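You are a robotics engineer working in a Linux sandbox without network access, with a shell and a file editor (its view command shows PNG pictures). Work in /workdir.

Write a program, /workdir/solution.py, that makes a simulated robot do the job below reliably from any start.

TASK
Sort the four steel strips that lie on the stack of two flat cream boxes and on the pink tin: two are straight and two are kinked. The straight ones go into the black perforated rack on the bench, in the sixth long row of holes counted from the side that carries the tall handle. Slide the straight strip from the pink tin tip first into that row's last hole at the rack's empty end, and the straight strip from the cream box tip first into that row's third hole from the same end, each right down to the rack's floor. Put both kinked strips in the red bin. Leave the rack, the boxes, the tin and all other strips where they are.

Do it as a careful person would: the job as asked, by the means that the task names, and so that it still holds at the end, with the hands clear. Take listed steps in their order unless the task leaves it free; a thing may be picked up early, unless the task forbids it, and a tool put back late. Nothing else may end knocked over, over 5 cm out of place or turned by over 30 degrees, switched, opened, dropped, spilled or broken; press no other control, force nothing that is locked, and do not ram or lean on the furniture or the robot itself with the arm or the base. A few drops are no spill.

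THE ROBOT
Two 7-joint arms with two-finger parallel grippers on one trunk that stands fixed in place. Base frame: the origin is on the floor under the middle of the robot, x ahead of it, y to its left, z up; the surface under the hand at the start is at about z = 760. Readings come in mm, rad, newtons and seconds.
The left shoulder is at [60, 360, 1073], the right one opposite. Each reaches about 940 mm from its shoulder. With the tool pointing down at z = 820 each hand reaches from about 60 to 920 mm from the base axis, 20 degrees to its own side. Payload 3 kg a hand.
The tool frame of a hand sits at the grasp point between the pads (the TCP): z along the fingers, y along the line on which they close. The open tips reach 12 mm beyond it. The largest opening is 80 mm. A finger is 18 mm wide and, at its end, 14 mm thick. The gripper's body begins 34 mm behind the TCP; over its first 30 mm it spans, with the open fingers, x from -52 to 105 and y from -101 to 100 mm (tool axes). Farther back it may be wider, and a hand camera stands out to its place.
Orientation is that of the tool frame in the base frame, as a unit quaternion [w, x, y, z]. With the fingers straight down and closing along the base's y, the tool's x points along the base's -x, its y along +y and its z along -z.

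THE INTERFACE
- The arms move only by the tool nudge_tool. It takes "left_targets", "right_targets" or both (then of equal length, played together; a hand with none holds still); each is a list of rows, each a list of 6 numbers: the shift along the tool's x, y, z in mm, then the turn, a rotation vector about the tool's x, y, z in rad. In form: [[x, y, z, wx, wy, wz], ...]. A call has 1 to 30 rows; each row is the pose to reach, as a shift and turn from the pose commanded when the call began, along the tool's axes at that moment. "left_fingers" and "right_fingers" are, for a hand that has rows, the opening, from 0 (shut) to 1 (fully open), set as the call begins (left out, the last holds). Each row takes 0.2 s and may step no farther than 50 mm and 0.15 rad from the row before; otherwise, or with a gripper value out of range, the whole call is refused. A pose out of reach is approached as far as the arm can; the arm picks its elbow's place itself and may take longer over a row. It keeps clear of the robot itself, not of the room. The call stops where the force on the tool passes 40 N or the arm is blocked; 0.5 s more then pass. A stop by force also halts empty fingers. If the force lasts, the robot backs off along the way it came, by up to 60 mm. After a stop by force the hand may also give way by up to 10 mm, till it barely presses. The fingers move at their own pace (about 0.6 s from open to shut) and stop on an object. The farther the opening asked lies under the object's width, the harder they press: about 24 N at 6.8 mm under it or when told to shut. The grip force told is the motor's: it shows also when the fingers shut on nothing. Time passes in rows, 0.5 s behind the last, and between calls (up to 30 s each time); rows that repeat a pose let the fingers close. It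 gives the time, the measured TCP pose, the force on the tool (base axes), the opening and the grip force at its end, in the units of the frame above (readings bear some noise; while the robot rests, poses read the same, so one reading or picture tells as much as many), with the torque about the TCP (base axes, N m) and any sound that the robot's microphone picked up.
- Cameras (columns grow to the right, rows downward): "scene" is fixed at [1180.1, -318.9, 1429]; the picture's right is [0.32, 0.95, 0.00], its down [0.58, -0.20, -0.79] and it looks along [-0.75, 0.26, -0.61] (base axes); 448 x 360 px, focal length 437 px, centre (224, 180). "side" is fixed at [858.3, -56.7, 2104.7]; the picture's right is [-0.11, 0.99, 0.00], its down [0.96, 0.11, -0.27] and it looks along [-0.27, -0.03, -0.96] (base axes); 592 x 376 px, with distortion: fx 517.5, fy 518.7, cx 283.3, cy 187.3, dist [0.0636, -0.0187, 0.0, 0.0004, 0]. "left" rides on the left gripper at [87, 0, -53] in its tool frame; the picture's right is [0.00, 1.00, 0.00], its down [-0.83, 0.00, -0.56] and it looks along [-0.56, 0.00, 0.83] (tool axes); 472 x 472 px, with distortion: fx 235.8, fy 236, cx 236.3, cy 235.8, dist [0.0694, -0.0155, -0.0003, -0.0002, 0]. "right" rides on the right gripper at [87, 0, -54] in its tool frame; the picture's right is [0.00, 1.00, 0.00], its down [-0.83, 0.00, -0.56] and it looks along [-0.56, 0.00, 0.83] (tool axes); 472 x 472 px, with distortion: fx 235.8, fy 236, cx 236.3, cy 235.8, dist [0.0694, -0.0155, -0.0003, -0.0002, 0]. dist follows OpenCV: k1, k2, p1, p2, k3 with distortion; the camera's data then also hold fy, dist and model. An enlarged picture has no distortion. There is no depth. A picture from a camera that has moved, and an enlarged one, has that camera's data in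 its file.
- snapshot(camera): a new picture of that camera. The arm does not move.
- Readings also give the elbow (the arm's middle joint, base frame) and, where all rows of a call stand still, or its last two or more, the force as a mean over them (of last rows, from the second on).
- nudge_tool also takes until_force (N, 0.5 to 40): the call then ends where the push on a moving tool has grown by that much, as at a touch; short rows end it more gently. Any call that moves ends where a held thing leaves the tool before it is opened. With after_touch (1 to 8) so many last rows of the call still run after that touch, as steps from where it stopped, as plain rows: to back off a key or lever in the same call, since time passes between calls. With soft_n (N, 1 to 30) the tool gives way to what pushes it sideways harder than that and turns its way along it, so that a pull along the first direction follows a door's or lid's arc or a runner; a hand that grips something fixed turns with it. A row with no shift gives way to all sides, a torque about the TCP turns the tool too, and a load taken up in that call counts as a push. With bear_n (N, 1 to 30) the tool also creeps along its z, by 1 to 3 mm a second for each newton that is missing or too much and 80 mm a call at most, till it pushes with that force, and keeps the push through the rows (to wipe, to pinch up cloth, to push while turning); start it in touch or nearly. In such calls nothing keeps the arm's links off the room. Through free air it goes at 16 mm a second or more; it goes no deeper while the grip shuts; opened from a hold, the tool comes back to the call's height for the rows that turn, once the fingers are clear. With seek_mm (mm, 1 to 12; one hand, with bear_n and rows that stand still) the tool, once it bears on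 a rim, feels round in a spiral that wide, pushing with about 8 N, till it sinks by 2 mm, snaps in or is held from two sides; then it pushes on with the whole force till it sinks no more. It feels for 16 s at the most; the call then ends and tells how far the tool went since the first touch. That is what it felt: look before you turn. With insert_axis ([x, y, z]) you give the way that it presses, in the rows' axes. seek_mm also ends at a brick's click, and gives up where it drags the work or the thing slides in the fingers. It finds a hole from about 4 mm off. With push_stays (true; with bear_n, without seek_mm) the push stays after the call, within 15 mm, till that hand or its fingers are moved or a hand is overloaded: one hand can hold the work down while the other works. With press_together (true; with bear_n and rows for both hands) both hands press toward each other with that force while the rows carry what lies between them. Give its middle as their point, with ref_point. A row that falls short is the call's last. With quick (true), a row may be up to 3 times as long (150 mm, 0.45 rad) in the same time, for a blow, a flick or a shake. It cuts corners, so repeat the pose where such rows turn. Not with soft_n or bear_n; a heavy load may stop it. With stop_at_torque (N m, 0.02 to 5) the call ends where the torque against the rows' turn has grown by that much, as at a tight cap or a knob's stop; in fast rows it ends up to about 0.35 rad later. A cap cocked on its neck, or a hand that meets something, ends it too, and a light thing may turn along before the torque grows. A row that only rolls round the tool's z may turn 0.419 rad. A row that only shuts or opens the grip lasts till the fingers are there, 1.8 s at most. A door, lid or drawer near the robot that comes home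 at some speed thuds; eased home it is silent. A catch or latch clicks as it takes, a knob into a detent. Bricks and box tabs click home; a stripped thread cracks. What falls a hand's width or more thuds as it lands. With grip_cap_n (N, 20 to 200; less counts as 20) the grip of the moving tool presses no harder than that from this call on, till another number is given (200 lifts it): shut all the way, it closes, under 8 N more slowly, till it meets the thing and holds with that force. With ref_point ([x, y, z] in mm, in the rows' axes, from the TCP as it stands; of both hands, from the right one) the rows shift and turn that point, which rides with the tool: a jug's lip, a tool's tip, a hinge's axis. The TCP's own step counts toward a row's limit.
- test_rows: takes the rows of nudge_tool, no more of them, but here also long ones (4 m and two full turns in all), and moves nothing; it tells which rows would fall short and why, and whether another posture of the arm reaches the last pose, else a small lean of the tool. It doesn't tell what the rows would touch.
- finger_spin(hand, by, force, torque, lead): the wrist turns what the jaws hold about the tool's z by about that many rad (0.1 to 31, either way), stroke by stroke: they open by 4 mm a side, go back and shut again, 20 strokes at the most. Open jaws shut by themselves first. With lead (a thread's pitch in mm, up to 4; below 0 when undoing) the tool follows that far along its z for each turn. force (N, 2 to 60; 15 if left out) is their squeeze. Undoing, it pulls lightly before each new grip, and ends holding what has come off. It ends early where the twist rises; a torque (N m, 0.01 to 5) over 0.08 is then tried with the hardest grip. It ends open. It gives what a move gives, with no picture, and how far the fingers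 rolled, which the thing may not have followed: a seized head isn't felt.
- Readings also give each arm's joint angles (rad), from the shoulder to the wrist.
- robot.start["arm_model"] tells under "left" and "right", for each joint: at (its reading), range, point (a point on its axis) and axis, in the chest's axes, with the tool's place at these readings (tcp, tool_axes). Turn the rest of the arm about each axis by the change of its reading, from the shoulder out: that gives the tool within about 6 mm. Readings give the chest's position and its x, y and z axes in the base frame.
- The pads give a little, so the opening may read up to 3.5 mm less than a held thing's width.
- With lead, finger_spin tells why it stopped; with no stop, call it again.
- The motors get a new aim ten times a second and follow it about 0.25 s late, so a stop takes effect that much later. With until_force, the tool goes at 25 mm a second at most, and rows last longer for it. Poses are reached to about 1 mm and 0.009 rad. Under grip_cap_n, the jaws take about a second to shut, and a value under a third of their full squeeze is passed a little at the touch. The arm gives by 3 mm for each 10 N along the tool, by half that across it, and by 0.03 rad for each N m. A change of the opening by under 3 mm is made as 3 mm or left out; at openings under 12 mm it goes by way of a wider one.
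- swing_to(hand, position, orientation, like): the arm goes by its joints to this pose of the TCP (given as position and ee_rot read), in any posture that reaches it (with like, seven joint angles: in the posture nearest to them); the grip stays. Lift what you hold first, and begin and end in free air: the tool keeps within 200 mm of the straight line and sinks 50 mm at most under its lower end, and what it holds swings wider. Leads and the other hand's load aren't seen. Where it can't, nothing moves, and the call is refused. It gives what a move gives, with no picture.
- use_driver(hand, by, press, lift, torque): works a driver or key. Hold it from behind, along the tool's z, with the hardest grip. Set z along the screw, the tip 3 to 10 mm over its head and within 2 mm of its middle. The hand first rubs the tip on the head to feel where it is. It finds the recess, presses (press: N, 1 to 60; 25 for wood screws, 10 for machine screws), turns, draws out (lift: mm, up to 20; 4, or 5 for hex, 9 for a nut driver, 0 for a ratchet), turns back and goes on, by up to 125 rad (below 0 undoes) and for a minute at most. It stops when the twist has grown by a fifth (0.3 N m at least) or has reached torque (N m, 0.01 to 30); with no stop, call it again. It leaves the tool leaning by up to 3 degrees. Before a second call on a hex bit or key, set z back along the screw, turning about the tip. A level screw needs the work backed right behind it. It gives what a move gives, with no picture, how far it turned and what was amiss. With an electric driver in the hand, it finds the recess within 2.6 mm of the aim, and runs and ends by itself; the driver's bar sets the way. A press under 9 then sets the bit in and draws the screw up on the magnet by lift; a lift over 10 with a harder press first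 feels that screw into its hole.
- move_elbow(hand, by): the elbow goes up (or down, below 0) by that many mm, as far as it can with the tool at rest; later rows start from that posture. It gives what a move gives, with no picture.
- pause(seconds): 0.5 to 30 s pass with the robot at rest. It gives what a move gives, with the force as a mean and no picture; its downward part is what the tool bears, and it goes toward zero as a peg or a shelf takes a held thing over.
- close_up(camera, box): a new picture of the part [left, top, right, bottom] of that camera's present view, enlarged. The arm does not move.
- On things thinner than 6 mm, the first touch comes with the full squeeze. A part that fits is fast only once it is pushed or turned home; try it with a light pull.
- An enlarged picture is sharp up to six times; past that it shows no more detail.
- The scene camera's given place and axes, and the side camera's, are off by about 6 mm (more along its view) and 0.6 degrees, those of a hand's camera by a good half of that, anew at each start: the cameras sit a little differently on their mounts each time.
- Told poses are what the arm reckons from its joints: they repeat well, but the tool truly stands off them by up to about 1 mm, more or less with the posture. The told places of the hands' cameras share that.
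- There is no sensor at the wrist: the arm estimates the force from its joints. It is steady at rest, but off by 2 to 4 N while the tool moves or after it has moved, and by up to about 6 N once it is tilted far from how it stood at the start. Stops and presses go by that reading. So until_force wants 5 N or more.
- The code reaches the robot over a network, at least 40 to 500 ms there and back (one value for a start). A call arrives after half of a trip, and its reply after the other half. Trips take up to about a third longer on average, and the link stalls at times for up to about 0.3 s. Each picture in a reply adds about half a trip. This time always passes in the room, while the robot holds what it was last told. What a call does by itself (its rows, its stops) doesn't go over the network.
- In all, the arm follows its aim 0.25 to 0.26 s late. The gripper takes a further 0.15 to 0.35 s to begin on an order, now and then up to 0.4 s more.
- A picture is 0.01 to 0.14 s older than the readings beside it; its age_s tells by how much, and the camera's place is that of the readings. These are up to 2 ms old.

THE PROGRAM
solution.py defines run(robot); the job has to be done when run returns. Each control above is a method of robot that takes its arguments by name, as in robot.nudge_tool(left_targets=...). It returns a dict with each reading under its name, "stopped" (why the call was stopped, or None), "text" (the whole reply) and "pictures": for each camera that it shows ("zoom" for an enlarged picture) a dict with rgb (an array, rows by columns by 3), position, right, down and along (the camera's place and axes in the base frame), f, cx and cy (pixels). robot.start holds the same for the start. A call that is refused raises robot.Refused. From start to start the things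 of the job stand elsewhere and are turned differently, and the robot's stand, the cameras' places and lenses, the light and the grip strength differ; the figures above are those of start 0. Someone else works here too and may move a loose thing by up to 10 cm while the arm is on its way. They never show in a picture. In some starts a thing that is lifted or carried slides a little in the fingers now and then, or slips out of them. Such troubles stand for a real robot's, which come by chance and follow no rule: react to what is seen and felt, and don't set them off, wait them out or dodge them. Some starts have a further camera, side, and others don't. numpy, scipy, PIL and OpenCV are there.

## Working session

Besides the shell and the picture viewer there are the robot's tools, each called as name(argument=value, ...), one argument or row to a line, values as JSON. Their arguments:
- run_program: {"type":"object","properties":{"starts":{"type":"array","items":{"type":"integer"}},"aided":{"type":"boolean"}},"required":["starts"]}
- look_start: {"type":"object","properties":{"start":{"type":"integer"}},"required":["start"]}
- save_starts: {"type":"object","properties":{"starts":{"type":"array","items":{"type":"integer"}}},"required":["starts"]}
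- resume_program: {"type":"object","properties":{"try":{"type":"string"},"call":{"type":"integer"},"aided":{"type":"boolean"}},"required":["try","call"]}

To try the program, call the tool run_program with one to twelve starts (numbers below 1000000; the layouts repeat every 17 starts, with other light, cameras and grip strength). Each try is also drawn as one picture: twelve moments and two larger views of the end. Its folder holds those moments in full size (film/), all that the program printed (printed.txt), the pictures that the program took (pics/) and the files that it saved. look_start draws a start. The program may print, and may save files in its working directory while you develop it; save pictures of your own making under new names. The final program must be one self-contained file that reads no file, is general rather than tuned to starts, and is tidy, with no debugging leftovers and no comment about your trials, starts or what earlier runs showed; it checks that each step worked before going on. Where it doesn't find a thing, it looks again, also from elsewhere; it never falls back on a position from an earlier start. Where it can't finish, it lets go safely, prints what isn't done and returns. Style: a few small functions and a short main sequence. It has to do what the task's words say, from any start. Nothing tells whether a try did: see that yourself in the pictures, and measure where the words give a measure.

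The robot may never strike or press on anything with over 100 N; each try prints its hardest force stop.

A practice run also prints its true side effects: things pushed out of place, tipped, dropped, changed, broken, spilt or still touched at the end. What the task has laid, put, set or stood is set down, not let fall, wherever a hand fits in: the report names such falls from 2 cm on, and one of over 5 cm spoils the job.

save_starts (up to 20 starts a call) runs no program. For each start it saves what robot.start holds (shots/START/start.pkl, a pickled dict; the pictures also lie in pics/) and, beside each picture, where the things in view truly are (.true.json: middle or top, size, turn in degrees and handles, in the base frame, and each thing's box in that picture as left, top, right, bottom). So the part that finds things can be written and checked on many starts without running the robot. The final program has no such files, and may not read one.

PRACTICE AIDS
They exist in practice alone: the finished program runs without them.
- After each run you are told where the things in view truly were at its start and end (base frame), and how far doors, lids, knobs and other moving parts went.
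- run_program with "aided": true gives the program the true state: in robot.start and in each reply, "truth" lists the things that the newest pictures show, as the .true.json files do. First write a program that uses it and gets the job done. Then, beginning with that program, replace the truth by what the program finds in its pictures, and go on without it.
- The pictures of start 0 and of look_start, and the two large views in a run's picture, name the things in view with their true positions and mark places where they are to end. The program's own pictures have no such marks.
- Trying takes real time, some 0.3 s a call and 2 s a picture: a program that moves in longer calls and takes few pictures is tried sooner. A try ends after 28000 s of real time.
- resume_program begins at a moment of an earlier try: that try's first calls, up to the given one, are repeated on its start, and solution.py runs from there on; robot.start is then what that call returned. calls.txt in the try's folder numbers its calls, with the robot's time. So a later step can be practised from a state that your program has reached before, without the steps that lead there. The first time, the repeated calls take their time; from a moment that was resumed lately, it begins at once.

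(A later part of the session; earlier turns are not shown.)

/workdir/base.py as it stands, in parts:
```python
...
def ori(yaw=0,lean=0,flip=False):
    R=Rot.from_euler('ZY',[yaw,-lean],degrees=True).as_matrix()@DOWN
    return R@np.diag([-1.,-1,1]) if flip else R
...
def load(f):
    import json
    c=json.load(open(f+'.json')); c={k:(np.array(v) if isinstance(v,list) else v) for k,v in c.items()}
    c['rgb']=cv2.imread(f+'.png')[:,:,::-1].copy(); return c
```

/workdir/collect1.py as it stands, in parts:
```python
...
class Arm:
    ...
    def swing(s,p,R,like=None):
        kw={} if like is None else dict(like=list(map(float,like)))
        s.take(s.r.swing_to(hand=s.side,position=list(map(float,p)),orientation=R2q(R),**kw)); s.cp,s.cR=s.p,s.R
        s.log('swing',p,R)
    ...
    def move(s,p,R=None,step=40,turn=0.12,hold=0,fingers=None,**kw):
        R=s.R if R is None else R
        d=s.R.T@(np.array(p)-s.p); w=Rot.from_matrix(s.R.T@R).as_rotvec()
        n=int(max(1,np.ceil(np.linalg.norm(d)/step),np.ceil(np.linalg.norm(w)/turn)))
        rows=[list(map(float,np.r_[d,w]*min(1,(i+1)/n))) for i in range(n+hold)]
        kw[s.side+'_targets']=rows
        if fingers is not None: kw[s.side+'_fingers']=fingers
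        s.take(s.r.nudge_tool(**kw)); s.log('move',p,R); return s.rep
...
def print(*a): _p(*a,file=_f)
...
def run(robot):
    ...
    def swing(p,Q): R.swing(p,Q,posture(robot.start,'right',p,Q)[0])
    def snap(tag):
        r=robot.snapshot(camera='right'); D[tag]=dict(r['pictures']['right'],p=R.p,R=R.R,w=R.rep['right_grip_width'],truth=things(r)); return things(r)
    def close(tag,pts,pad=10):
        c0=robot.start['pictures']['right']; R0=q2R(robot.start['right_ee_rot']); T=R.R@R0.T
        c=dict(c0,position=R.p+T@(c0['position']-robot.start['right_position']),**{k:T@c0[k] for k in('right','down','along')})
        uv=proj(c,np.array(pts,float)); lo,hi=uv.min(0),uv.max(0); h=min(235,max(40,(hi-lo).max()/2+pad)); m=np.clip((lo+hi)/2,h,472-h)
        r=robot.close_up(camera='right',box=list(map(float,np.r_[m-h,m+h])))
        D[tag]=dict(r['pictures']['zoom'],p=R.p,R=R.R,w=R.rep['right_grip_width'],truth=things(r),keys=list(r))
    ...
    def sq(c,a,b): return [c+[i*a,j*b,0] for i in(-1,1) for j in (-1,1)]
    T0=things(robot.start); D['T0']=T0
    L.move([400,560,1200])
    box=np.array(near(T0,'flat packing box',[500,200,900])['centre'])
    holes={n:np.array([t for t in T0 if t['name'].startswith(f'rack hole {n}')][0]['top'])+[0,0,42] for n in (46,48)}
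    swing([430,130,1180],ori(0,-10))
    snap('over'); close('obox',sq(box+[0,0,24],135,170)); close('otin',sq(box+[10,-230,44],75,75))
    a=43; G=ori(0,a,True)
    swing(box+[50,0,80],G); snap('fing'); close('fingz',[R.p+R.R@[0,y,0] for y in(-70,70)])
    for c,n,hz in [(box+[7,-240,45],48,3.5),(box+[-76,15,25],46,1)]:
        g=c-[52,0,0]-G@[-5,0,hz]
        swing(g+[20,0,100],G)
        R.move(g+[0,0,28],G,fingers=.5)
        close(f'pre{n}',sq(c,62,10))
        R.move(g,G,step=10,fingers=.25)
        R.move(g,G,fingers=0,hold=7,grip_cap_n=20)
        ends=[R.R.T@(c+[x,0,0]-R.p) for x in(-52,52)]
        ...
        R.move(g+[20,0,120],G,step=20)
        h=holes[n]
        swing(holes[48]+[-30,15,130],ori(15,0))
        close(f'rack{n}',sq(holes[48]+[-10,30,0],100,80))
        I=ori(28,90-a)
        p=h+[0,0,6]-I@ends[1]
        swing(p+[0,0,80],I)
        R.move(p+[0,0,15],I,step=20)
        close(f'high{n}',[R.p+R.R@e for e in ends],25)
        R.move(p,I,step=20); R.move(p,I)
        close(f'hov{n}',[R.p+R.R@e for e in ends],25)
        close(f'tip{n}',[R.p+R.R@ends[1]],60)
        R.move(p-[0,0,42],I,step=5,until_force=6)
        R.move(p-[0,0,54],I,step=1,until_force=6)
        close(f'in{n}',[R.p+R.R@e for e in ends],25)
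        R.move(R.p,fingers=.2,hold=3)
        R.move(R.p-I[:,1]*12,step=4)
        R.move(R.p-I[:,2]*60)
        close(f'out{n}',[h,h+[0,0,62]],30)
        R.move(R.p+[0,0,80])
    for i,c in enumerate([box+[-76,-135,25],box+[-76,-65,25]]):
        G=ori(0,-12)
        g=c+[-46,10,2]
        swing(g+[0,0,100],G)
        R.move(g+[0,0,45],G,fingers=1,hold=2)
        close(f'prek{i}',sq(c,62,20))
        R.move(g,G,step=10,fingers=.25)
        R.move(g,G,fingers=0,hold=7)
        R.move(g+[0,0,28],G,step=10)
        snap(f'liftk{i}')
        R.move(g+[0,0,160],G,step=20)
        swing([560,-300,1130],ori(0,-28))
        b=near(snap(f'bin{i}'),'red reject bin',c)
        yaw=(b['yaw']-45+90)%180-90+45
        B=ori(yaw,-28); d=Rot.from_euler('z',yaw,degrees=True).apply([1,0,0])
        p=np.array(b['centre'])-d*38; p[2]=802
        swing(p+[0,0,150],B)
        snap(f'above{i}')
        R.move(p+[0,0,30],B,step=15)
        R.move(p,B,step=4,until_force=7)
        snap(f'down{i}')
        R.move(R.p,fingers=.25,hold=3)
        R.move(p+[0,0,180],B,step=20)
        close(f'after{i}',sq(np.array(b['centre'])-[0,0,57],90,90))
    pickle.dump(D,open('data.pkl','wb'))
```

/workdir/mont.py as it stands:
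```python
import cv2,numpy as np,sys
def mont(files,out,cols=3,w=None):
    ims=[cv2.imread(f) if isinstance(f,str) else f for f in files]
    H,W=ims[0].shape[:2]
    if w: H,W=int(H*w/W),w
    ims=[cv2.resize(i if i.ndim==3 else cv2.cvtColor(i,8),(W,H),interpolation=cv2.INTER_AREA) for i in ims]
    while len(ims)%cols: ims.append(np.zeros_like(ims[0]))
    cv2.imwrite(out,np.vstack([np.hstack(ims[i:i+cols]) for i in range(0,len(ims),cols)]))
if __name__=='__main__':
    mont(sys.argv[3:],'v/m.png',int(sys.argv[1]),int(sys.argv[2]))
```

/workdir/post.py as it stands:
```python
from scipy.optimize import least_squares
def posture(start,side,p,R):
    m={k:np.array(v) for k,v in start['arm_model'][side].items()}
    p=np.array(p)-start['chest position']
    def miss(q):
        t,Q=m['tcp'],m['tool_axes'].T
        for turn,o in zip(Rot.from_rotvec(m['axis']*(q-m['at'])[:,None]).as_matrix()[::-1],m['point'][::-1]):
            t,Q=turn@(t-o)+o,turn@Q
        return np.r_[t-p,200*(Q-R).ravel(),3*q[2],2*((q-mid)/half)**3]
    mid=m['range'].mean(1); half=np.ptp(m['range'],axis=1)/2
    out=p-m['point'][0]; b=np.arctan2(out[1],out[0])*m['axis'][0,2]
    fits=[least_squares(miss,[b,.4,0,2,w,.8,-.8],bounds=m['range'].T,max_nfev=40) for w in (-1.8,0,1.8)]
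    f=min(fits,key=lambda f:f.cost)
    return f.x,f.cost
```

run_program(
  starts=[0,2,3,4,6,7,8,9],
  aided=true,
)

```text
start 0: the program crashed; ended at 23 s after 17 calls; force stops 0; side effects: stray is still touched; picture: runs/008_start0/film.png
truly, at the start (base frame, mm): steel strip middle [567.0, -10.0, 877.0], turned 0.0 degrees; rack hole 48 in row 6 top [817.0, -29.0, 790.0], turned -88.0 degrees; steel strip middle [484.0, 245.0, 857.0], turned 0.0 degrees; rack hole 46 in row 6 top [816.0, -3.0, 790.0], turned -88.0 degrees; kinked reject strip middle [484.0, 95.0, 857.0], turned 0.0 degrees; red reject bin middle [633.0, -279.0, 822.0], turned 174.0 degrees; kinked reject strip middle [484.0, 165.0, 857.0], turned 0.0 degrees; flat packing box middle [560.0, 230.0, 832.0], turned -90.0 degrees; lid middle [570.0, 0.0, 867.0], turned -90.0 degrees; flat packing box middle [560.0, 230.0, 784.0], turned -90.0 degrees; perforated coating rack middle [796.0, 284.0, 1189.0], turned -88.0 degrees; tea tin middle [570.0, 0.0, 816.0], turned -90.0 degrees; steel strip middle [786.0, -204.0, 761.0], turned 57.0 degrees; steel strip middle [809.0, -201.0, 761.0], turned 64.0 degrees; steel strip middle [795.0, -166.0, 761.0], turned 49.0 degrees; steel strip middle [800.0, -138.0, 761.0], turned 36.0 degrees
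truly, at the end (base frame, mm): steel strip middle [588.0, -10.0, 998.0], turned 0.0 degrees; rack hole 48 in row 6 top [817.0, -29.0, 790.0], turned -88.0 degrees; steel strip middle [484.0, 245.0, 857.0], turned 0.0 degrees; rack hole 46 in row 6 top [816.0, -3.0, 790.0], turned -88.0 degrees; kinked reject strip middle [484.0, 95.0, 857.0], turned 0.0 degrees; red reject bin middle [633.0, -279.0, 822.0], turned 174.0 degrees; kinked reject strip middle [484.0, 165.0, 857.0], turned 0.0 degrees; lid middle [570.0, 0.0, 867.0], turned -90.0 degrees; tea tin middle [570.0, 0.0, 816.0], turned -90.0 degrees; flat packing box middle [560.0, 230.0, 832.0], turned -90.0 degrees; flat packing box middle [560.0, 230.0, 784.0], turned -90.0 degrees; steel strip middle [800.0, -138.0, 761.0], turned 36.0 degrees; steel strip middle [795.0, -166.0, 761.0], turned 49.0 degrees; steel strip middle [786.0, -204.0, 761.0], turned 57.0 degrees; steel strip middle [809.0, -201.0, 761.0], turned 64.0 degrees; perforated coating rack middle [796.0, 284.0, 1189.0], turned -88.0 degrees
Traceback (most recent call last):
  File "solution.py", line 106, in run
    swing(holes[48]+[-30,15,130],ori(15,0))
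    ~~~~~^^^^^^^^^^^^^^^^^^^^^^^^^^^^^^^^^^
  File "solution.py", line 73, in swing
    def swing(p,Q): R.swing(p,Q,posture(robot.start,'right',p,Q)[0])
                    ~~~~~~~^^^^^^^^^^^^^^^^^^^^^^^^^^^^^^^^^^^^^^^^^
  File "solution.py", line 19, in swing
    s.take(s.r.swing_to(hand=s.side,position=list(map(float,p)),orientation=R2q(R),**kw)); s.cp,s.cR=s.p,s.R
           ~~~~~~~~~~~~^^^^^^^^^^^^^^^^^^^^^^^^^^^^^^^^^^^^^^^^^^^^^^^^^^^^^^^^^^^^^^^^^
Refused: it found no way there; nothing moved

start 2: the program crashed; ended at 21 s after 17 calls; force stops 0; side effects: stray is still touched; picture: runs/008_start2/film.png
truly, at the start (base frame, mm): steel strip middle [567.0, -10.0, 877.0], turned 0.0 degrees; rack hole 48 in row 6 top [817.0, -29.0, 790.0], turned -88.0 degrees; steel strip middle [484.0, 245.0, 857.0], turned 0.0 degrees; rack hole 46 in row 6 top [816.0, -2.0, 790.0], turned -88.0 degrees; kinked reject strip middle [484.0, 95.0, 857.0], turned 0.0 degrees; red reject bin middle [609.0, -239.0, 822.0], turned 25.0 degrees; kinked reject strip middle [484.0, 165.0, 857.0], turned 0.0 degrees; lid middle [570.0, 0.0, 867.0], turned -90.0 degrees; perforated coating rack middle [796.0, 284.0, 1189.0], turned -88.0 degrees; tea tin middle [570.0, 0.0, 816.0], turned -90.0 degrees; flat packing box middle [560.0, 230.0, 832.0], turned -90.0 degrees; steel strip middle [817.0, 430.0, 841.0], turned 32.0 degrees; flat packing box middle [560.0, 230.0, 784.0], turned -90.0 degrees; steel strip middle [822.0, 441.0, 841.0], turned 92.0 degrees; steel strip middle [834.0, 421.0, 841.0], turned 92.0 degrees; steel strip middle [840.0, 412.0, 841.0], turned 152.0 degrees
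truly, at the end (base frame, mm): steel strip middle [588.0, -10.0, 998.0], turned 0.0 degrees; rack hole 48 in row 6 top [817.0, -29.0, 790.0], turned -88.0 degrees; steel strip middle [484.0, 245.0, 857.0], turned 0.0 degrees; rack hole 46 in row 6 top [816.0, -2.0, 790.0], turned -88.0 degrees; kinked reject strip middle [484.0, 95.0, 857.0], turned 0.0 degrees; red reject bin middle [609.0, -239.0, 822.0], turned 25.0 degrees; kinked reject strip middle [484.0, 165.0, 857.0], turned 0.0 degrees; lid middle [570.0, 0.0, 867.0], turned -90.0 degrees; tea tin middle [570.0, 0.0, 816.0], turned -90.0 degrees; flat packing box middle [560.0, 230.0, 832.0], turned -90.0 degrees; flat packing box middle [560.0, 230.0, 784.0], turned -90.0 degrees; steel strip middle [800.0, -137.0, 761.0], turned 36.0 degrees; steel strip middle [795.0, -166.0, 761.0], turned 49.0 degrees; steel strip middle [786.0, -204.0, 761.0], turned 57.0 degrees; steel strip middle [809.0, -201.0, 761.0], turned 64.0 degrees; perforated coating rack middle [796.0, 284.0, 1189.0], turned -88.0 degrees
Traceback (most recent call last):
  File "solution.py", line 106, in run
    swing(holes[48]+[-30,15,130],ori(15,0))
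    ~~~~~^^^^^^^^^^^^^^^^^^^^^^^^^^^^^^^^^^
  File "solution.py", line 73, in swing
    def swing(p,Q): R.swing(p,Q,posture(robot.start,'right',p,Q)[0])
                    ~~~~~~~^^^^^^^^^^^^^^^^^^^^^^^^^^^^^^^^^^^^^^^^^
  File "solution.py", line 19, in swing
    s.take(s.r.swing_to(hand=s.side,position=list(map(float,p)),orientation=R2q(R),**kw)); s.cp,s.cR=s.p,s.R
           ~~~~~~~~~~~~^^^^^^^^^^^^^^^^^^^^^^^^^^^^^^^^^^^^^^^^^^^^^^^^^^^^^^^^^^^^^^^^^
Refused: it found no way there; nothing moved

start 3: the program crashed; ended at 21 s after 17 calls; force stops 0; side effects: stray is still touched; picture: runs/008_start3/film.png
truly, at the start (base frame, mm): steel strip middle [517.0, 40.0, 877.0], turned 0.0 degrees; rack hole 48 in row 6 top [767.0, 21.0, 790.0], turned -88.0 degrees; steel strip middle [434.0, 295.0, 857.0], turned 0.0 degrees; rack hole 46 in row 6 top [766.0, 48.0, 790.0], turned -88.0 degrees; kinked reject strip middle [434.0, 145.0, 857.0], turned 0.0 degrees; red reject bin middle [516.0, -327.0, 822.0], turned -102.0 degrees; kinked reject strip middle [434.0, 215.0, 857.0], turned 0.0 degrees; lid middle [520.0, 50.0, 867.0], turned -90.0 degrees; flat packing box middle [510.0, 280.0, 832.0], turned -90.0 degrees; perforated coating rack middle [746.0, 334.0, 1189.0], turned -88.0 degrees; tea tin middle [520.0, 50.0, 816.0], turned -90.0 degrees; flat packing box middle [510.0, 280.0, 784.0], turned -90.0 degrees; steel strip middle [736.0, -154.0, 761.0], turned 57.0 degrees; steel strip middle [767.0, 480.0, 841.0], turned 32.0 degrees; steel strip middle [745.0, -116.0, 761.0], turned 49.0 degrees; steel strip middle [790.0, 462.0, 841.0], turned 152.0 degrees
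truly, at the end (base frame, mm): steel strip middle [539.0, 40.0, 996.0], turned 0.0 degrees; rack hole 48 in row 6 top [767.0, 21.0, 790.0], turned -88.0 degrees; steel strip middle [434.0, 295.0, 857.0], turned 0.0 degrees; rack hole 46 in row 6 top [766.0, 48.0, 790.0], turned -88.0 degrees; kinked reject strip middle [434.0, 145.0, 857.0], turned 0.0 degrees; red reject bin middle [516.0, -327.0, 822.0], turned -102.0 degrees; kinked reject strip middle [434.0, 215.0, 857.0], turned 0.0 degrees; lid middle [520.0, 50.0, 867.0], turned -90.0 degrees; tea tin middle [520.0, 50.0, 816.0], turned -90.0 degrees; flat packing box middle [510.0, 280.0, 832.0], turned -90.0 degrees; flat packing box middle [510.0, 280.0, 784.0], turned -90.0 degrees; steel strip middle [750.0, -87.0, 761.0], turned 36.0 degrees; steel strip middle [745.0, -116.0, 761.0], turned 49.0 degrees; steel strip middle [736.0, -154.0, 761.0], turned 57.0 degrees; steel strip middle [759.0, -151.0, 761.0], turned 64.0 degrees; perforated coating rack middle [746.0, 334.0, 1189.0], turned -88.0 degrees
Traceback (most recent call last):
  File "solution.py", line 106, in run
    swing(holes[48]+[-30,15,130],ori(15,0))
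    ~~~~~^^^^^^^^^^^^^^^^^^^^^^^^^^^^^^^^^^
  File "solution.py", line 73, in swing
    def swing(p,Q): R.swing(p,Q,posture(robot.start,'right',p,Q)[0])
                    ~~~~~~~^^^^^^^^^^^^^^^^^^^^^^^^^^^^^^^^^^^^^^^^^
  File "solution.py", line 19, in swing
    s.take(s.r.swing_to(hand=s.side,position=list(map(float,p)),orientation=R2q(R),**kw)); s.cp,s.cR=s.p,s.R
           ~~~~~~~~~~~~^^^^^^^^^^^^^^^^^^^^^^^^^^^^^^^^^^^^^^^^^^^^^^^^^^^^^^^^^^^^^^^^^
Refused: it found no way there; nothing moved

start 4: the program crashed; ended at 21 s after 17 calls; force stops 0; side effects: stray is still touched; picture: runs/008_start4/film.png
truly, at the start (base frame, mm): steel strip middle [517.0, 40.0, 877.0], turned 0.0 degrees; rack hole 48 in row 6 top [767.0, 21.0, 790.0], turned -88.0 degrees; steel strip middle [434.0, 295.0, 857.0], turned 0.0 degrees; rack hole 46 in row 6 top [766.0, 48.0, 790.0], turned -88.0 degrees; kinked reject strip middle [434.0, 145.0, 857.0], turned 0.0 degrees; red reject bin middle [498.0, -329.0, 822.0], turned -20.0 degrees; kinked reject strip middle [434.0, 215.0, 857.0], turned 0.0 degrees; perforated coating rack middle [746.0, 334.0, 1189.0], turned -88.0 degrees; flat packing box middle [510.0, 280.0, 832.0], turned -90.0 degrees; lid middle [520.0, 50.0, 867.0], turned -90.0 degrees; flat packing box middle [510.0, 280.0, 784.0], turned -90.0 degrees; steel strip middle [767.0, 480.0, 841.0], turned 32.0 degrees; tea tin middle [520.0, 50.0, 816.0], turned -90.0 degrees; steel strip middle [772.0, 491.0, 841.0], turned 92.0 degrees; steel strip middle [784.0, 471.0, 841.0], turned 92.0 degrees; steel strip middle [790.0, 462.0, 841.0], turned 152.0 degrees
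truly, at the end (base frame, mm): steel strip middle [538.0, 41.0, 997.0], turned 0.0 degrees; rack hole 48 in row 6 top [767.0, 21.0, 790.0], turned -88.0 degrees; steel strip middle [434.0, 295.0, 857.0], turned 0.0 degrees; rack hole 46 in row 6 top [766.0, 48.0, 790.0], turned -88.0 degrees; kinked reject strip middle [434.0, 145.0, 857.0], turned 0.0 degrees; red reject bin middle [498.0, -329.0, 822.0], turned -20.0 degrees; kinked reject strip middle [434.0, 215.0, 857.0], turned 0.0 degrees; lid middle [520.0, 50.0, 867.0], turned -90.0 degrees; tea tin middle [520.0, 50.0, 816.0], turned -90.0 degrees; flat packing box middle [510.0, 280.0, 832.0], turned -90.0 degrees; flat packing box middle [510.0, 280.0, 784.0], turned -90.0 degrees; steel strip middle [750.0, -87.0, 761.0], turned 36.0 degrees; steel strip middle [745.0, -116.0, 761.0], turned 49.0 degrees; steel strip middle [736.0, -154.0, 761.0], turned 57.0 degrees; steel strip middle [759.0, -151.0, 761.0], turned 64.0 degrees; perforated coating rack middle [746.0, 334.0, 1189.0], turned -88.0 degrees
Traceback (most recent call last):
  File "solution.py", line 106, in run
    swing(holes[48]+[-30,15,130],ori(15,0))
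    ~~~~~^^^^^^^^^^^^^^^^^^^^^^^^^^^^^^^^^^
  File "solution.py", line 73, in swing
    def swing(p,Q): R.swing(p,Q,posture(robot.start,'right',p,Q)[0])
                    ~~~~~~~^^^^^^^^^^^^^^^^^^^^^^^^^^^^^^^^^^^^^^^^^
  File "solution.py", line 19, in swing
    s.take(s.r.swing_to(hand=s.side,position=list(map(float,p)),orientation=R2q(R),**kw)); s.cp,s.cR=s.p,s.R
           ~~~~~~~~~~~~^^^^^^^^^^^^^^^^^^^^^^^^^^^^^^^^^^^^^^^^^^^^^^^^^^^^^^^^^^^^^^^^^
Refused: it found no way there; nothing moved

start 6: the program crashed; ended at 23 s after 17 calls; force stops 0; side effects: stray is still touched; picture: runs/008_start6/film.png
truly, at the start (base frame, mm): steel strip middle [567.0, -10.0, 877.0], turned 0.0 degrees; rack hole 48 in row 6 top [817.0, -29.0, 790.0], turned -88.0 degrees; steel strip middle [484.0, 245.0, 857.0], turned 0.0 degrees; rack hole 46 in row 6 top [816.0, -3.0, 790.0], turned -88.0 degrees; kinked reject strip middle [484.0, 95.0, 857.0], turned 0.0 degrees; red reject bin middle [535.0, -262.0, 822.0], turned -115.0 degrees; kinked reject strip middle [484.0, 165.0, 857.0], turned 0.0 degrees; flat packing box middle [560.0, 230.0, 832.0], turned -90.0 degrees; lid middle [570.0, 0.0, 867.0], turned -90.0 degrees; perforated coating rack middle [796.0, 284.0, 1189.0], turned -88.0 degrees; flat packing box middle [560.0, 230.0, 784.0], turned -90.0 degrees; tea tin middle [570.0, 0.0, 816.0], turned -90.0 degrees
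truly, at the end (base frame, mm): steel strip middle [587.0, -10.0, 998.0], turned 0.0 degrees; rack hole 48 in row 6 top [817.0, -29.0, 790.0], turned -88.0 degrees; steel strip middle [484.0, 245.0, 857.0], turned 0.0 degrees; rack hole 46 in row 6 top [816.0, -3.0, 790.0], turned -88.0 degrees; kinked reject strip middle [484.0, 95.0, 857.0], turned 0.0 degrees; red reject bin middle [535.0, -262.0, 822.0], turned -115.0 degrees; kinked reject strip middle [484.0, 165.0, 857.0], turned 0.0 degrees; lid middle [570.0, 0.0, 867.0], turned -90.0 degrees; tea tin middle [570.0, 0.0, 816.0], turned -90.0 degrees; flat packing box middle [560.0, 230.0, 832.0], turned -90.0 degrees; flat packing box middle [560.0, 230.0, 784.0], turned -90.0 degrees; steel strip middle [800.0, -138.0, 761.0], turned 36.0 degrees; steel strip middle [795.0, -166.0, 761.0], turned 49.0 degrees; steel strip middle [786.0, -204.0, 761.0], turned 57.0 degrees; steel strip middle [809.0, -201.0, 761.0], turned 64.0 degrees; perforated coating rack middle [796.0, 284.0, 1189.0], turned -88.0 degrees
Traceback (most recent call last):
  File "solution.py", line 106, in run
    swing(holes[48]+[-30,15,130],ori(15,0))
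    ~~~~~^^^^^^^^^^^^^^^^^^^^^^^^^^^^^^^^^^
  File "solution.py", line 73, in swing
    def swing(p,Q): R.swing(p,Q,posture(robot.start,'right',p,Q)[0])
                    ~~~~~~~^^^^^^^^^^^^^^^^^^^^^^^^^^^^^^^^^^^^^^^^^
  File "solution.py", line 19, in swing
    s.take(s.r.swing_to(hand=s.side,position=list(map(float,p)),orientation=R2q(R),**kw)); s.cp,s.cR=s.p,s.R
           ~~~~~~~~~~~~^^^^^^^^^^^^^^^^^^^^^^^^^^^^^^^^^^^^^^^^^^^^^^^^^^^^^^^^^^^^^^^^^
Refused: it found no way there; nothing moved

start 7: the program ran to its end; ended at 123 s after 94 calls; force stops 0; side effects: none; picture: runs/008_start7/film.png
truly, at the start (base frame, mm): steel strip middle [517.0, -60.0, 877.0], turned 0.0 degrees; rack hole 48 in row 6 top [767.0, -79.0, 790.0], turned -88.0 degrees; steel strip middle [434.0, 195.0, 857.0], turned 0.0 degrees; rack hole 46 in row 6 top [766.0, -53.0, 790.0], turned -88.0 degrees; kinked reject strip middle [434.0, 45.0, 857.0], turned 0.0 degrees; red reject bin middle [486.0, -460.0, 822.0], turned 90.0 degrees; kinked reject strip middle [434.0, 115.0, 857.0], turned 0.0 degrees; flat packing box middle [510.0, 180.0, 832.0], turned -90.0 degrees; flat packing box middle [510.0, 180.0, 784.0], turned -90.0 degrees; perforated coating rack middle [746.0, 234.0, 1189.0], turned -88.0 degrees; lid middle [520.0, -50.0, 867.0], turned -90.0 degrees; tea tin middle [520.0, -50.0, 816.0], turned -90.0 degrees; steel strip middle [767.0, 380.0, 841.0], turned 32.0 degrees; steel strip middle [772.0, 391.0, 841.0], turned 92.0 degrees; steel strip middle [785.0, 371.0, 841.0], turned 92.0 degrees; steel strip middle [790.0, 361.0, 841.0], turned 152.0 degrees
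truly, at the end (base frame, mm): steel strip middle [767.0, -85.0, 841.0], turned 92.0 degrees; rack hole 48 in row 6 top [767.0, -79.0, 790.0], turned -88.0 degrees; steel strip middle [772.0, -49.0, 841.0], turned -149.0 degrees; rack hole 46 in row 6 top [766.0, -53.0, 790.0], turned -88.0 degrees; kinked reject strip middle [488.0, -459.0, 765.0], turned 76.0 degrees; red reject bin middle [486.0, -460.0, 822.0], turned 90.0 degrees; kinked reject strip middle [498.0, -462.0, 766.0], turned 85.0 degrees; steel strip middle [736.0, -254.0, 761.0], turned 57.0 degrees; steel strip middle [759.0, -251.0, 761.0], turned 64.0 degrees; steel strip middle [745.0, -216.0, 761.0], turned 49.0 degrees

start 8: the program crashed; ended at 19 s after 17 calls; force stops 0; side effects: stray is still touched; picture: runs/008_start8/film.png
truly, at the start (base frame, mm): steel strip middle [567.0, -60.0, 877.0], turned 0.0 degrees; rack hole 48 in row 6 top [817.0, -79.0, 790.0], turned -88.0 degrees; steel strip middle [484.0, 195.0, 857.0], turned 0.0 degrees; rack hole 46 in row 6 top [816.0, -53.0, 790.0], turned -88.0 degrees; kinked reject strip middle [484.0, 45.0, 857.0], turned 0.0 degrees; red reject bin middle [623.0, -299.0, 822.0], turned 101.0 degrees; kinked reject strip middle [484.0, 115.0, 857.0], turned 0.0 degrees; flat packing box middle [560.0, 180.0, 832.0], turned -90.0 degrees; flat packing box middle [560.0, 180.0, 784.0], turned -90.0 degrees; lid middle [570.0, -50.0, 867.0], turned -90.0 degrees; perforated coating rack middle [796.0, 234.0, 1189.0], turned -88.0 degrees; tea tin middle [570.0, -50.0, 816.0], turned -90.0 degrees
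truly, at the end (base frame, mm): steel strip middle [587.0, -61.0, 997.0], turned 0.0 degrees; rack hole 48 in row 6 top [817.0, -79.0, 790.0], turned -88.0 degrees; steel strip middle [484.0, 195.0, 857.0], turned 0.0 degrees; rack hole 46 in row 6 top [816.0, -53.0, 790.0], turned -88.0 degrees; kinked reject strip middle [484.0, 45.0, 857.0], turned 0.0 degrees; red reject bin middle [623.0, -299.0, 822.0], turned 101.0 degrees; kinked reject strip middle [484.0, 115.0, 857.0], turned 0.0 degrees; lid middle [570.0, -50.0, 867.0], turned -90.0 degrees; tea tin middle [570.0, -50.0, 816.0], turned -90.0 degrees; flat packing box middle [560.0, 180.0, 832.0], turned -90.0 degrees; flat packing box middle [560.0, 180.0, 784.0], turned -90.0 degrees; steel strip middle [800.0, -188.0, 761.0], turned 36.0 degrees; steel strip middle [795.0, -216.0, 761.0], turned 49.0 degrees; steel strip middle [786.0, -254.0, 761.0], turned 57.0 degrees; steel strip middle [809.0, -251.0, 761.0], turned 64.0 degrees; perforated coating rack middle [796.0, 234.0, 1189.0], turned -88.0 degrees
Traceback (most recent call last):
  File "solution.py", line 106, in run
    swing(holes[48]+[-30,15,130],ori(15,0))
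    ~~~~~^^^^^^^^^^^^^^^^^^^^^^^^^^^^^^^^^^
  File "solution.py", line 73, in swing
    def swing(p,Q): R.swing(p,Q,posture(robot.start,'right',p,Q)[0])
                    ~~~~~~~^^^^^^^^^^^^^^^^^^^^^^^^^^^^^^^^^^^^^^^^^
  File "solution.py", line 19, in swing
    s.take(s.r.swing_to(hand=s.side,position=list(map(float,p)),orientation=R2q(R),**kw)); s.cp,s.cR=s.p,s.R
           ~~~~~~~~~~~~^^^^^^^^^^^^^^^^^^^^^^^^^^^^^^^^^^^^^^^^^^^^^^^^^^^^^^^^^^^^^^^^^
Refused: it found no way there; nothing moved

start 9: the program ran to its end; ended at 125 s after 94 calls; force stops 0; side effects: bent is still touched; picture: runs/008_start9/film.png
truly, at the start (base frame, mm): steel strip middle [517.0, -10.0, 877.0], turned 0.0 degrees; rack hole 48 in row 6 top [767.0, -29.0, 790.0], turned -88.0 degrees; steel strip middle [434.0, 245.0, 857.0], turned 0.0 degrees; rack hole 46 in row 6 top [766.0, -3.0, 790.0], turned -88.0 degrees; kinked reject strip middle [434.0, 95.0, 857.0], turned 0.0 degrees; red reject bin middle [502.0, -198.0, 822.0], turned -80.0 degrees; kinked reject strip middle [434.0, 165.0, 857.0], turned 0.0 degrees; flat packing box middle [510.0, 230.0, 832.0], turned -90.0 degrees; perforated coating rack middle [746.0, 284.0, 1189.0], turned -88.0 degrees; flat packing box middle [510.0, 230.0, 784.0], turned -90.0 degrees; lid middle [520.0, 0.0, 867.0], turned -90.0 degrees; steel strip middle [767.0, 430.0, 841.0], turned 32.0 degrees; steel strip middle [772.0, 441.0, 841.0], turned 92.0 degrees; steel strip middle [785.0, 421.0, 841.0], turned 92.0 degrees; steel strip middle [790.0, 411.0, 841.0], turned 152.0 degrees; steel strip middle [772.0, 454.0, 841.0], turned 92.0 degrees
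truly, at the end (base frame, mm): steel strip middle [773.0, -32.0, 841.0], turned 152.0 degrees; rack hole 48 in row 6 top [767.0, -29.0, 790.0], turned -88.0 degrees; steel strip middle [771.0, 1.0, 841.0], turned -134.0 degrees; rack hole 46 in row 6 top [766.0, -3.0, 790.0], turned -88.0 degrees; kinked reject strip middle [508.0, -198.0, 765.0], turned 48.0 degrees; red reject bin middle [502.0, -198.0, 822.0], turned -80.0 degrees; kinked reject strip middle [512.0, -188.0, 968.0], turned 94.0 degrees; lid middle [520.0, 0.0, 867.0], turned -90.0 degrees; tea tin middle [520.0, 0.0, 816.0], turned -90.0 degrees; steel strip middle [736.0, -204.0, 761.0], turned 57.0 degrees; steel strip middle [745.0, -166.0, 761.0], turned 49.0 degrees; steel strip middle [759.0, -201.0, 761.0], turned 64.0 degrees; steel strip middle [750.0, -138.0, 761.0], turned 36.0 degrees; steel strip middle [792.0, -196.0, 761.0], turned 70.0 degrees; steel strip middle [846.0, -244.0, 761.0], turned -8.0 degrees; steel strip middle [840.0, -124.0, 761.0], turned 11.0 degrees
```

```bash
cd /workdir; cat > showd.py <<'E'
import pickle,sys,cv2
from mont import mont
ims=[]
for r in sys.argv[3].split(','):
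    D=pickle.load(open(f'runs/{r}/data.pkl','rb'))
    for k in sys.argv[4:]:
        if k in D:
            i=D[k]['rgb'][:,:,::-1].copy(); cv2.putText(i,k,(5,20),0,.7,(0,255,255),2); ims.append(i)
mont(ims,'v/m.png',int(sys.argv[1]),int(sys.argv[2]))
E
python3 showd.py 5 330 008_start9 over obox otin fingz pre48 lift48 rack48 hov48 in48 out48 pre46 hov46 out46 prek1 liftk1 bin1 above1 down1 after1 after0; tail -5 runs/008_start9/log.txt | cut -c1-200; python3 -c "
from base import *
exec(open('post.py').read())
st=pickle.load(open('shots/0/start.pkl','rb'))
print(posture(st,'right',[787,-14,962],ori(15,0)))
for p,Q in [([787,36,962],ori(28,15)),([777,20,950],ori(28,12)),([777,20,950],ori(28,20)),([817,47,1020],ori(28,47))]: print(posture(st,'right',p,Q))
print(pickle.load(open('runs/008_start9/data.pkl','rb'))['obox']['keys'])"
```

```text
swing right t 114.7 err [0.1 0.6 0. ] [0. 0. 0.] None [0.243, 0.009, 0.173, 2.395, -0.599, 0.955, -0.927] [0.8, 1.0, 1.0] 1.0 []
move right t 117.9 err [-0.4 -0.9  0.1] [-0. -0.  0.] None [0.243, 0.288, 0.129, 2.391, -0.805, 0.745, -0.695] [1.0, 2.0, 1.5] 0.5 []
move right t 120.2 err [-0.2  0.   0.1] [-0.  0.  0.] None [0.26, 0.374, 0.108, 2.361, -0.866, 0.716, -0.625] [1.3, 1.8, 0.3] 0.5 []
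move right t 122.1 err [0. 0. 0.] [ 0. -0.  0.] None [0.26, 0.374, 0.108, 2.361, -0.866, 0.716, -0.625] [1.3, 1.7, 0.3] 19.5 []
move right t 124.5 err [-0.1  0.5  0.1] [ 0.  0. -0.] None [0.241, -0.051, 0.182, 2.381, -0.559, 1.012, -0.983] [1.2, 1.6, 0.4] 19.5 []
(array([ 0.44369687,  1.17964015,  0.00178419,  0.47246912, -0.00161187,
        1.48213968,  0.1827135 ]), np.float64(6.062738726794592))
(array([ 4.99371455e-01,  9.17690482e-01, -2.53193084e-04,  1.01841174e+00,
       -3.06091272e-03,  9.43494835e-01,  1.20196287e-02]), np.float64(0.05166987553265712))
(array([ 4.87422139e-01,  8.84751023e-01, -2.33052292e-04,  1.08970979e+00,
        6.37853599e-04,  9.57486204e-01, -1.71383741e-03]), np.float64(0.03948786480043493))
(array([ 4.87505699e-01,  7.98333632e-01, -3.20720718e-04,  1.29415374e+00,
        1.16702318e-03,  6.99837342e-01, -2.13495353e-03]), np.float64(0.022224312585087704))
(array([ 4.92951917e-01,  7.84250242e-01, -6.57540708e-04,  1.36654337e+00,
       -1.41415912e-02,  1.70306361e-01,  1.68830914e-02]), np.float64(0.10873403380027201))
['stopped', 'text', '1.96 times; it has an f, cx and cy of its own', 'truth', 'pictures']
```

View /workdir/v/m.png

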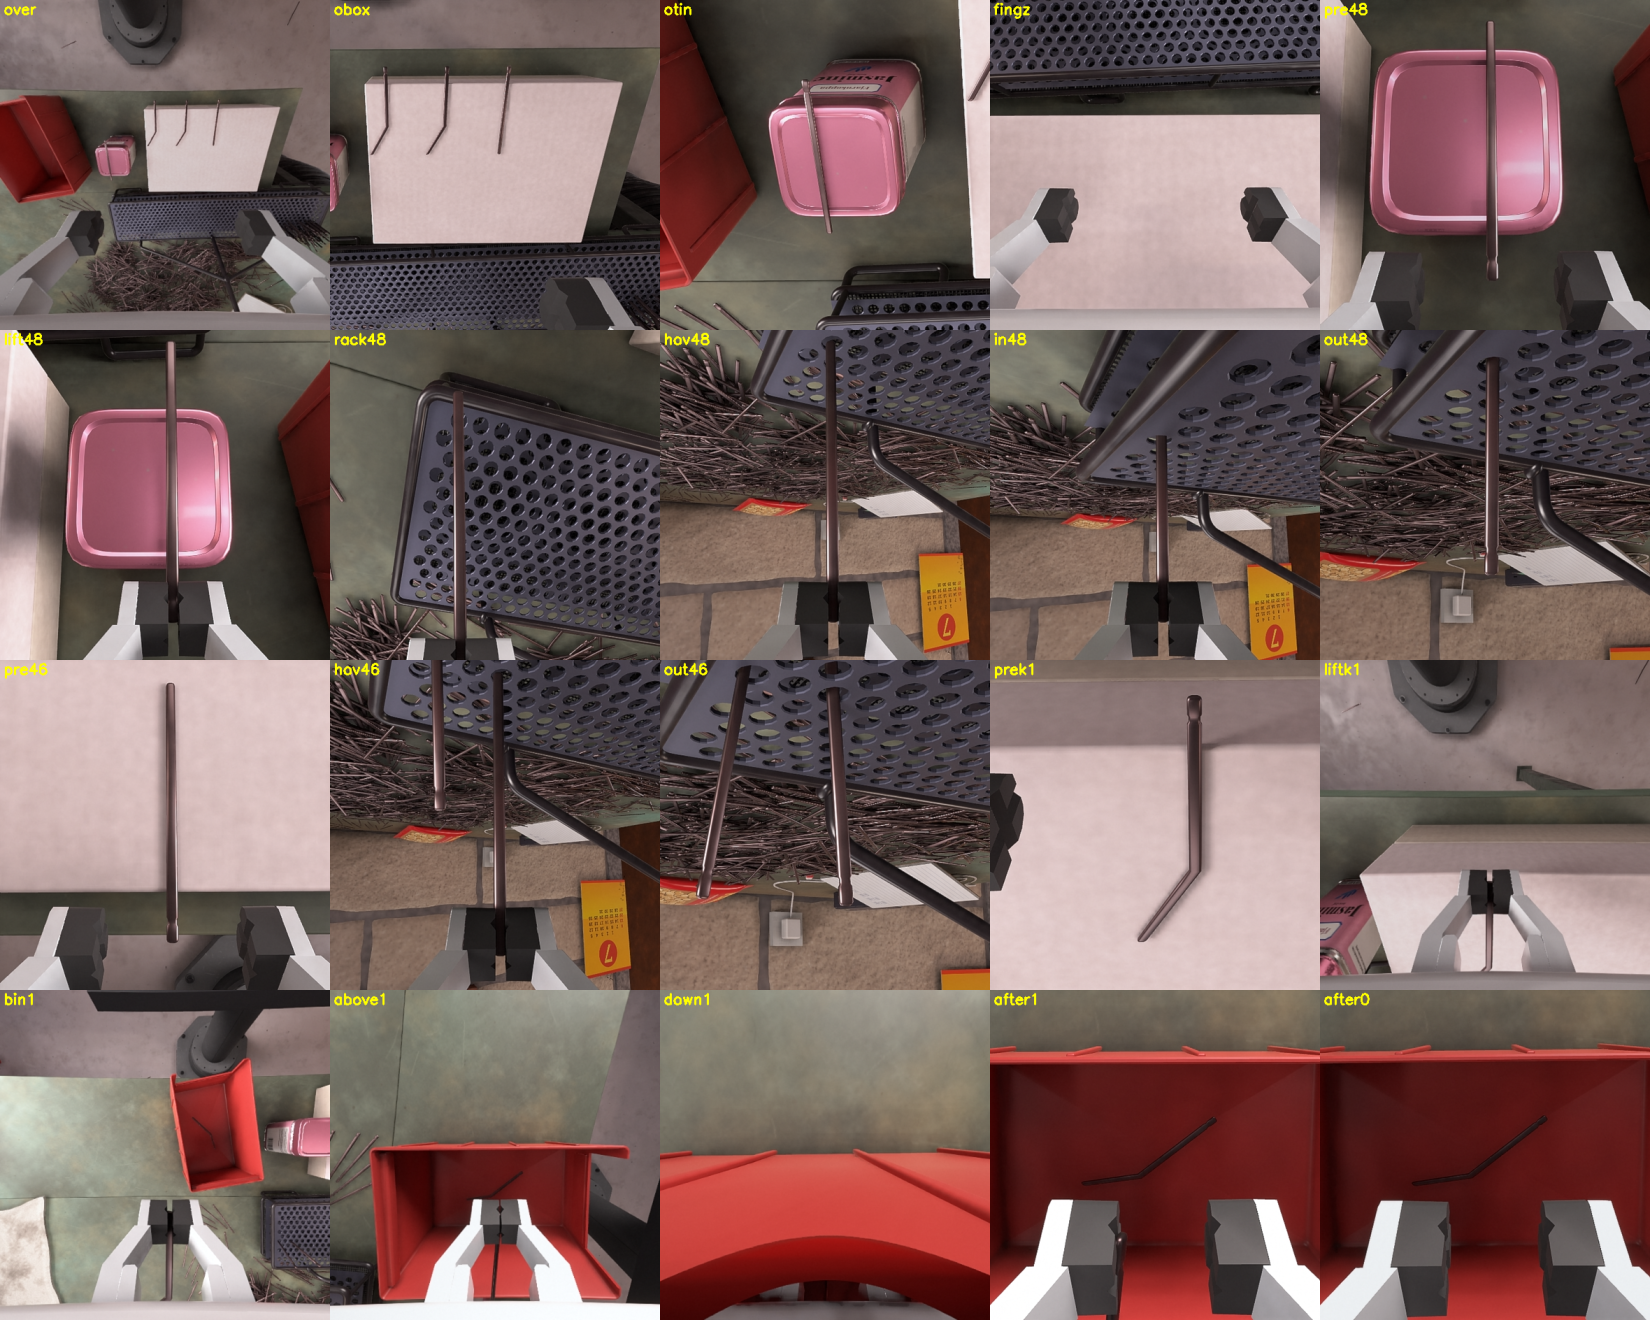

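```bash
cd /workdir; python3 - <<'E'
s=open('collect1.py').read()
s=s.replace("swing(holes[48]+[-30,15,130],ori(15,0))","swing(holes[48]+[-35,-5,170],ori(28,28))")
s=s.replace("close(f'high{n}',[R.p+R.R@e for e in ends],25)","pass").replace("close(f'tip{n}',[R.p+R.R@ends[1]],60)","close(f'tip{n}',[R.p+R.R@ends[1]],70)")
s=s.replace("G=ori(0,-12)\n        g=c+[-46,10,2]","G=ori(0,-8)\n        g=c+[-52,10.5,0]-G@[7,0,8]").replace("p[2]=802","p[2]=805")
s=s.replace("        snap(f'down{i}')\n","").replace("snap(f'liftk{i}')","pass").replace("snap('fing'); ","")
s=s.replace("R.move(p+[0,0,180],B,step=20)","R.move(p+[0,0,180],B,step=20,fingers=1)")
open('solution.py','w').write(s); open('collect1.py','w').write(s)
E
python3 -c "
from base import *
exec(open('post.py').read())
st=pickle.load(open('shots/0/start.pkl','rb'))
for p,Q in [([817-35,21-5,1002],ori(28,28)),([610,280,912],ori(0,43,True))]: print(posture(st,'right',p,Q))"
```

```text
(array([ 4.80054350e-01,  6.91892619e-01, -3.55719411e-04,  1.40117041e+00,
        8.36253576e-03,  5.59670330e-01, -1.48421007e-02]), np.float64(0.01568809024882356))
(array([ 9.38613768e-01,  9.92744712e-01, -9.10856097e-04,  1.09100946e+00,
       -8.95908095e-01,  7.80375528e-01, -1.63087883e+00]), np.float64(0.08082252329554092))
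```

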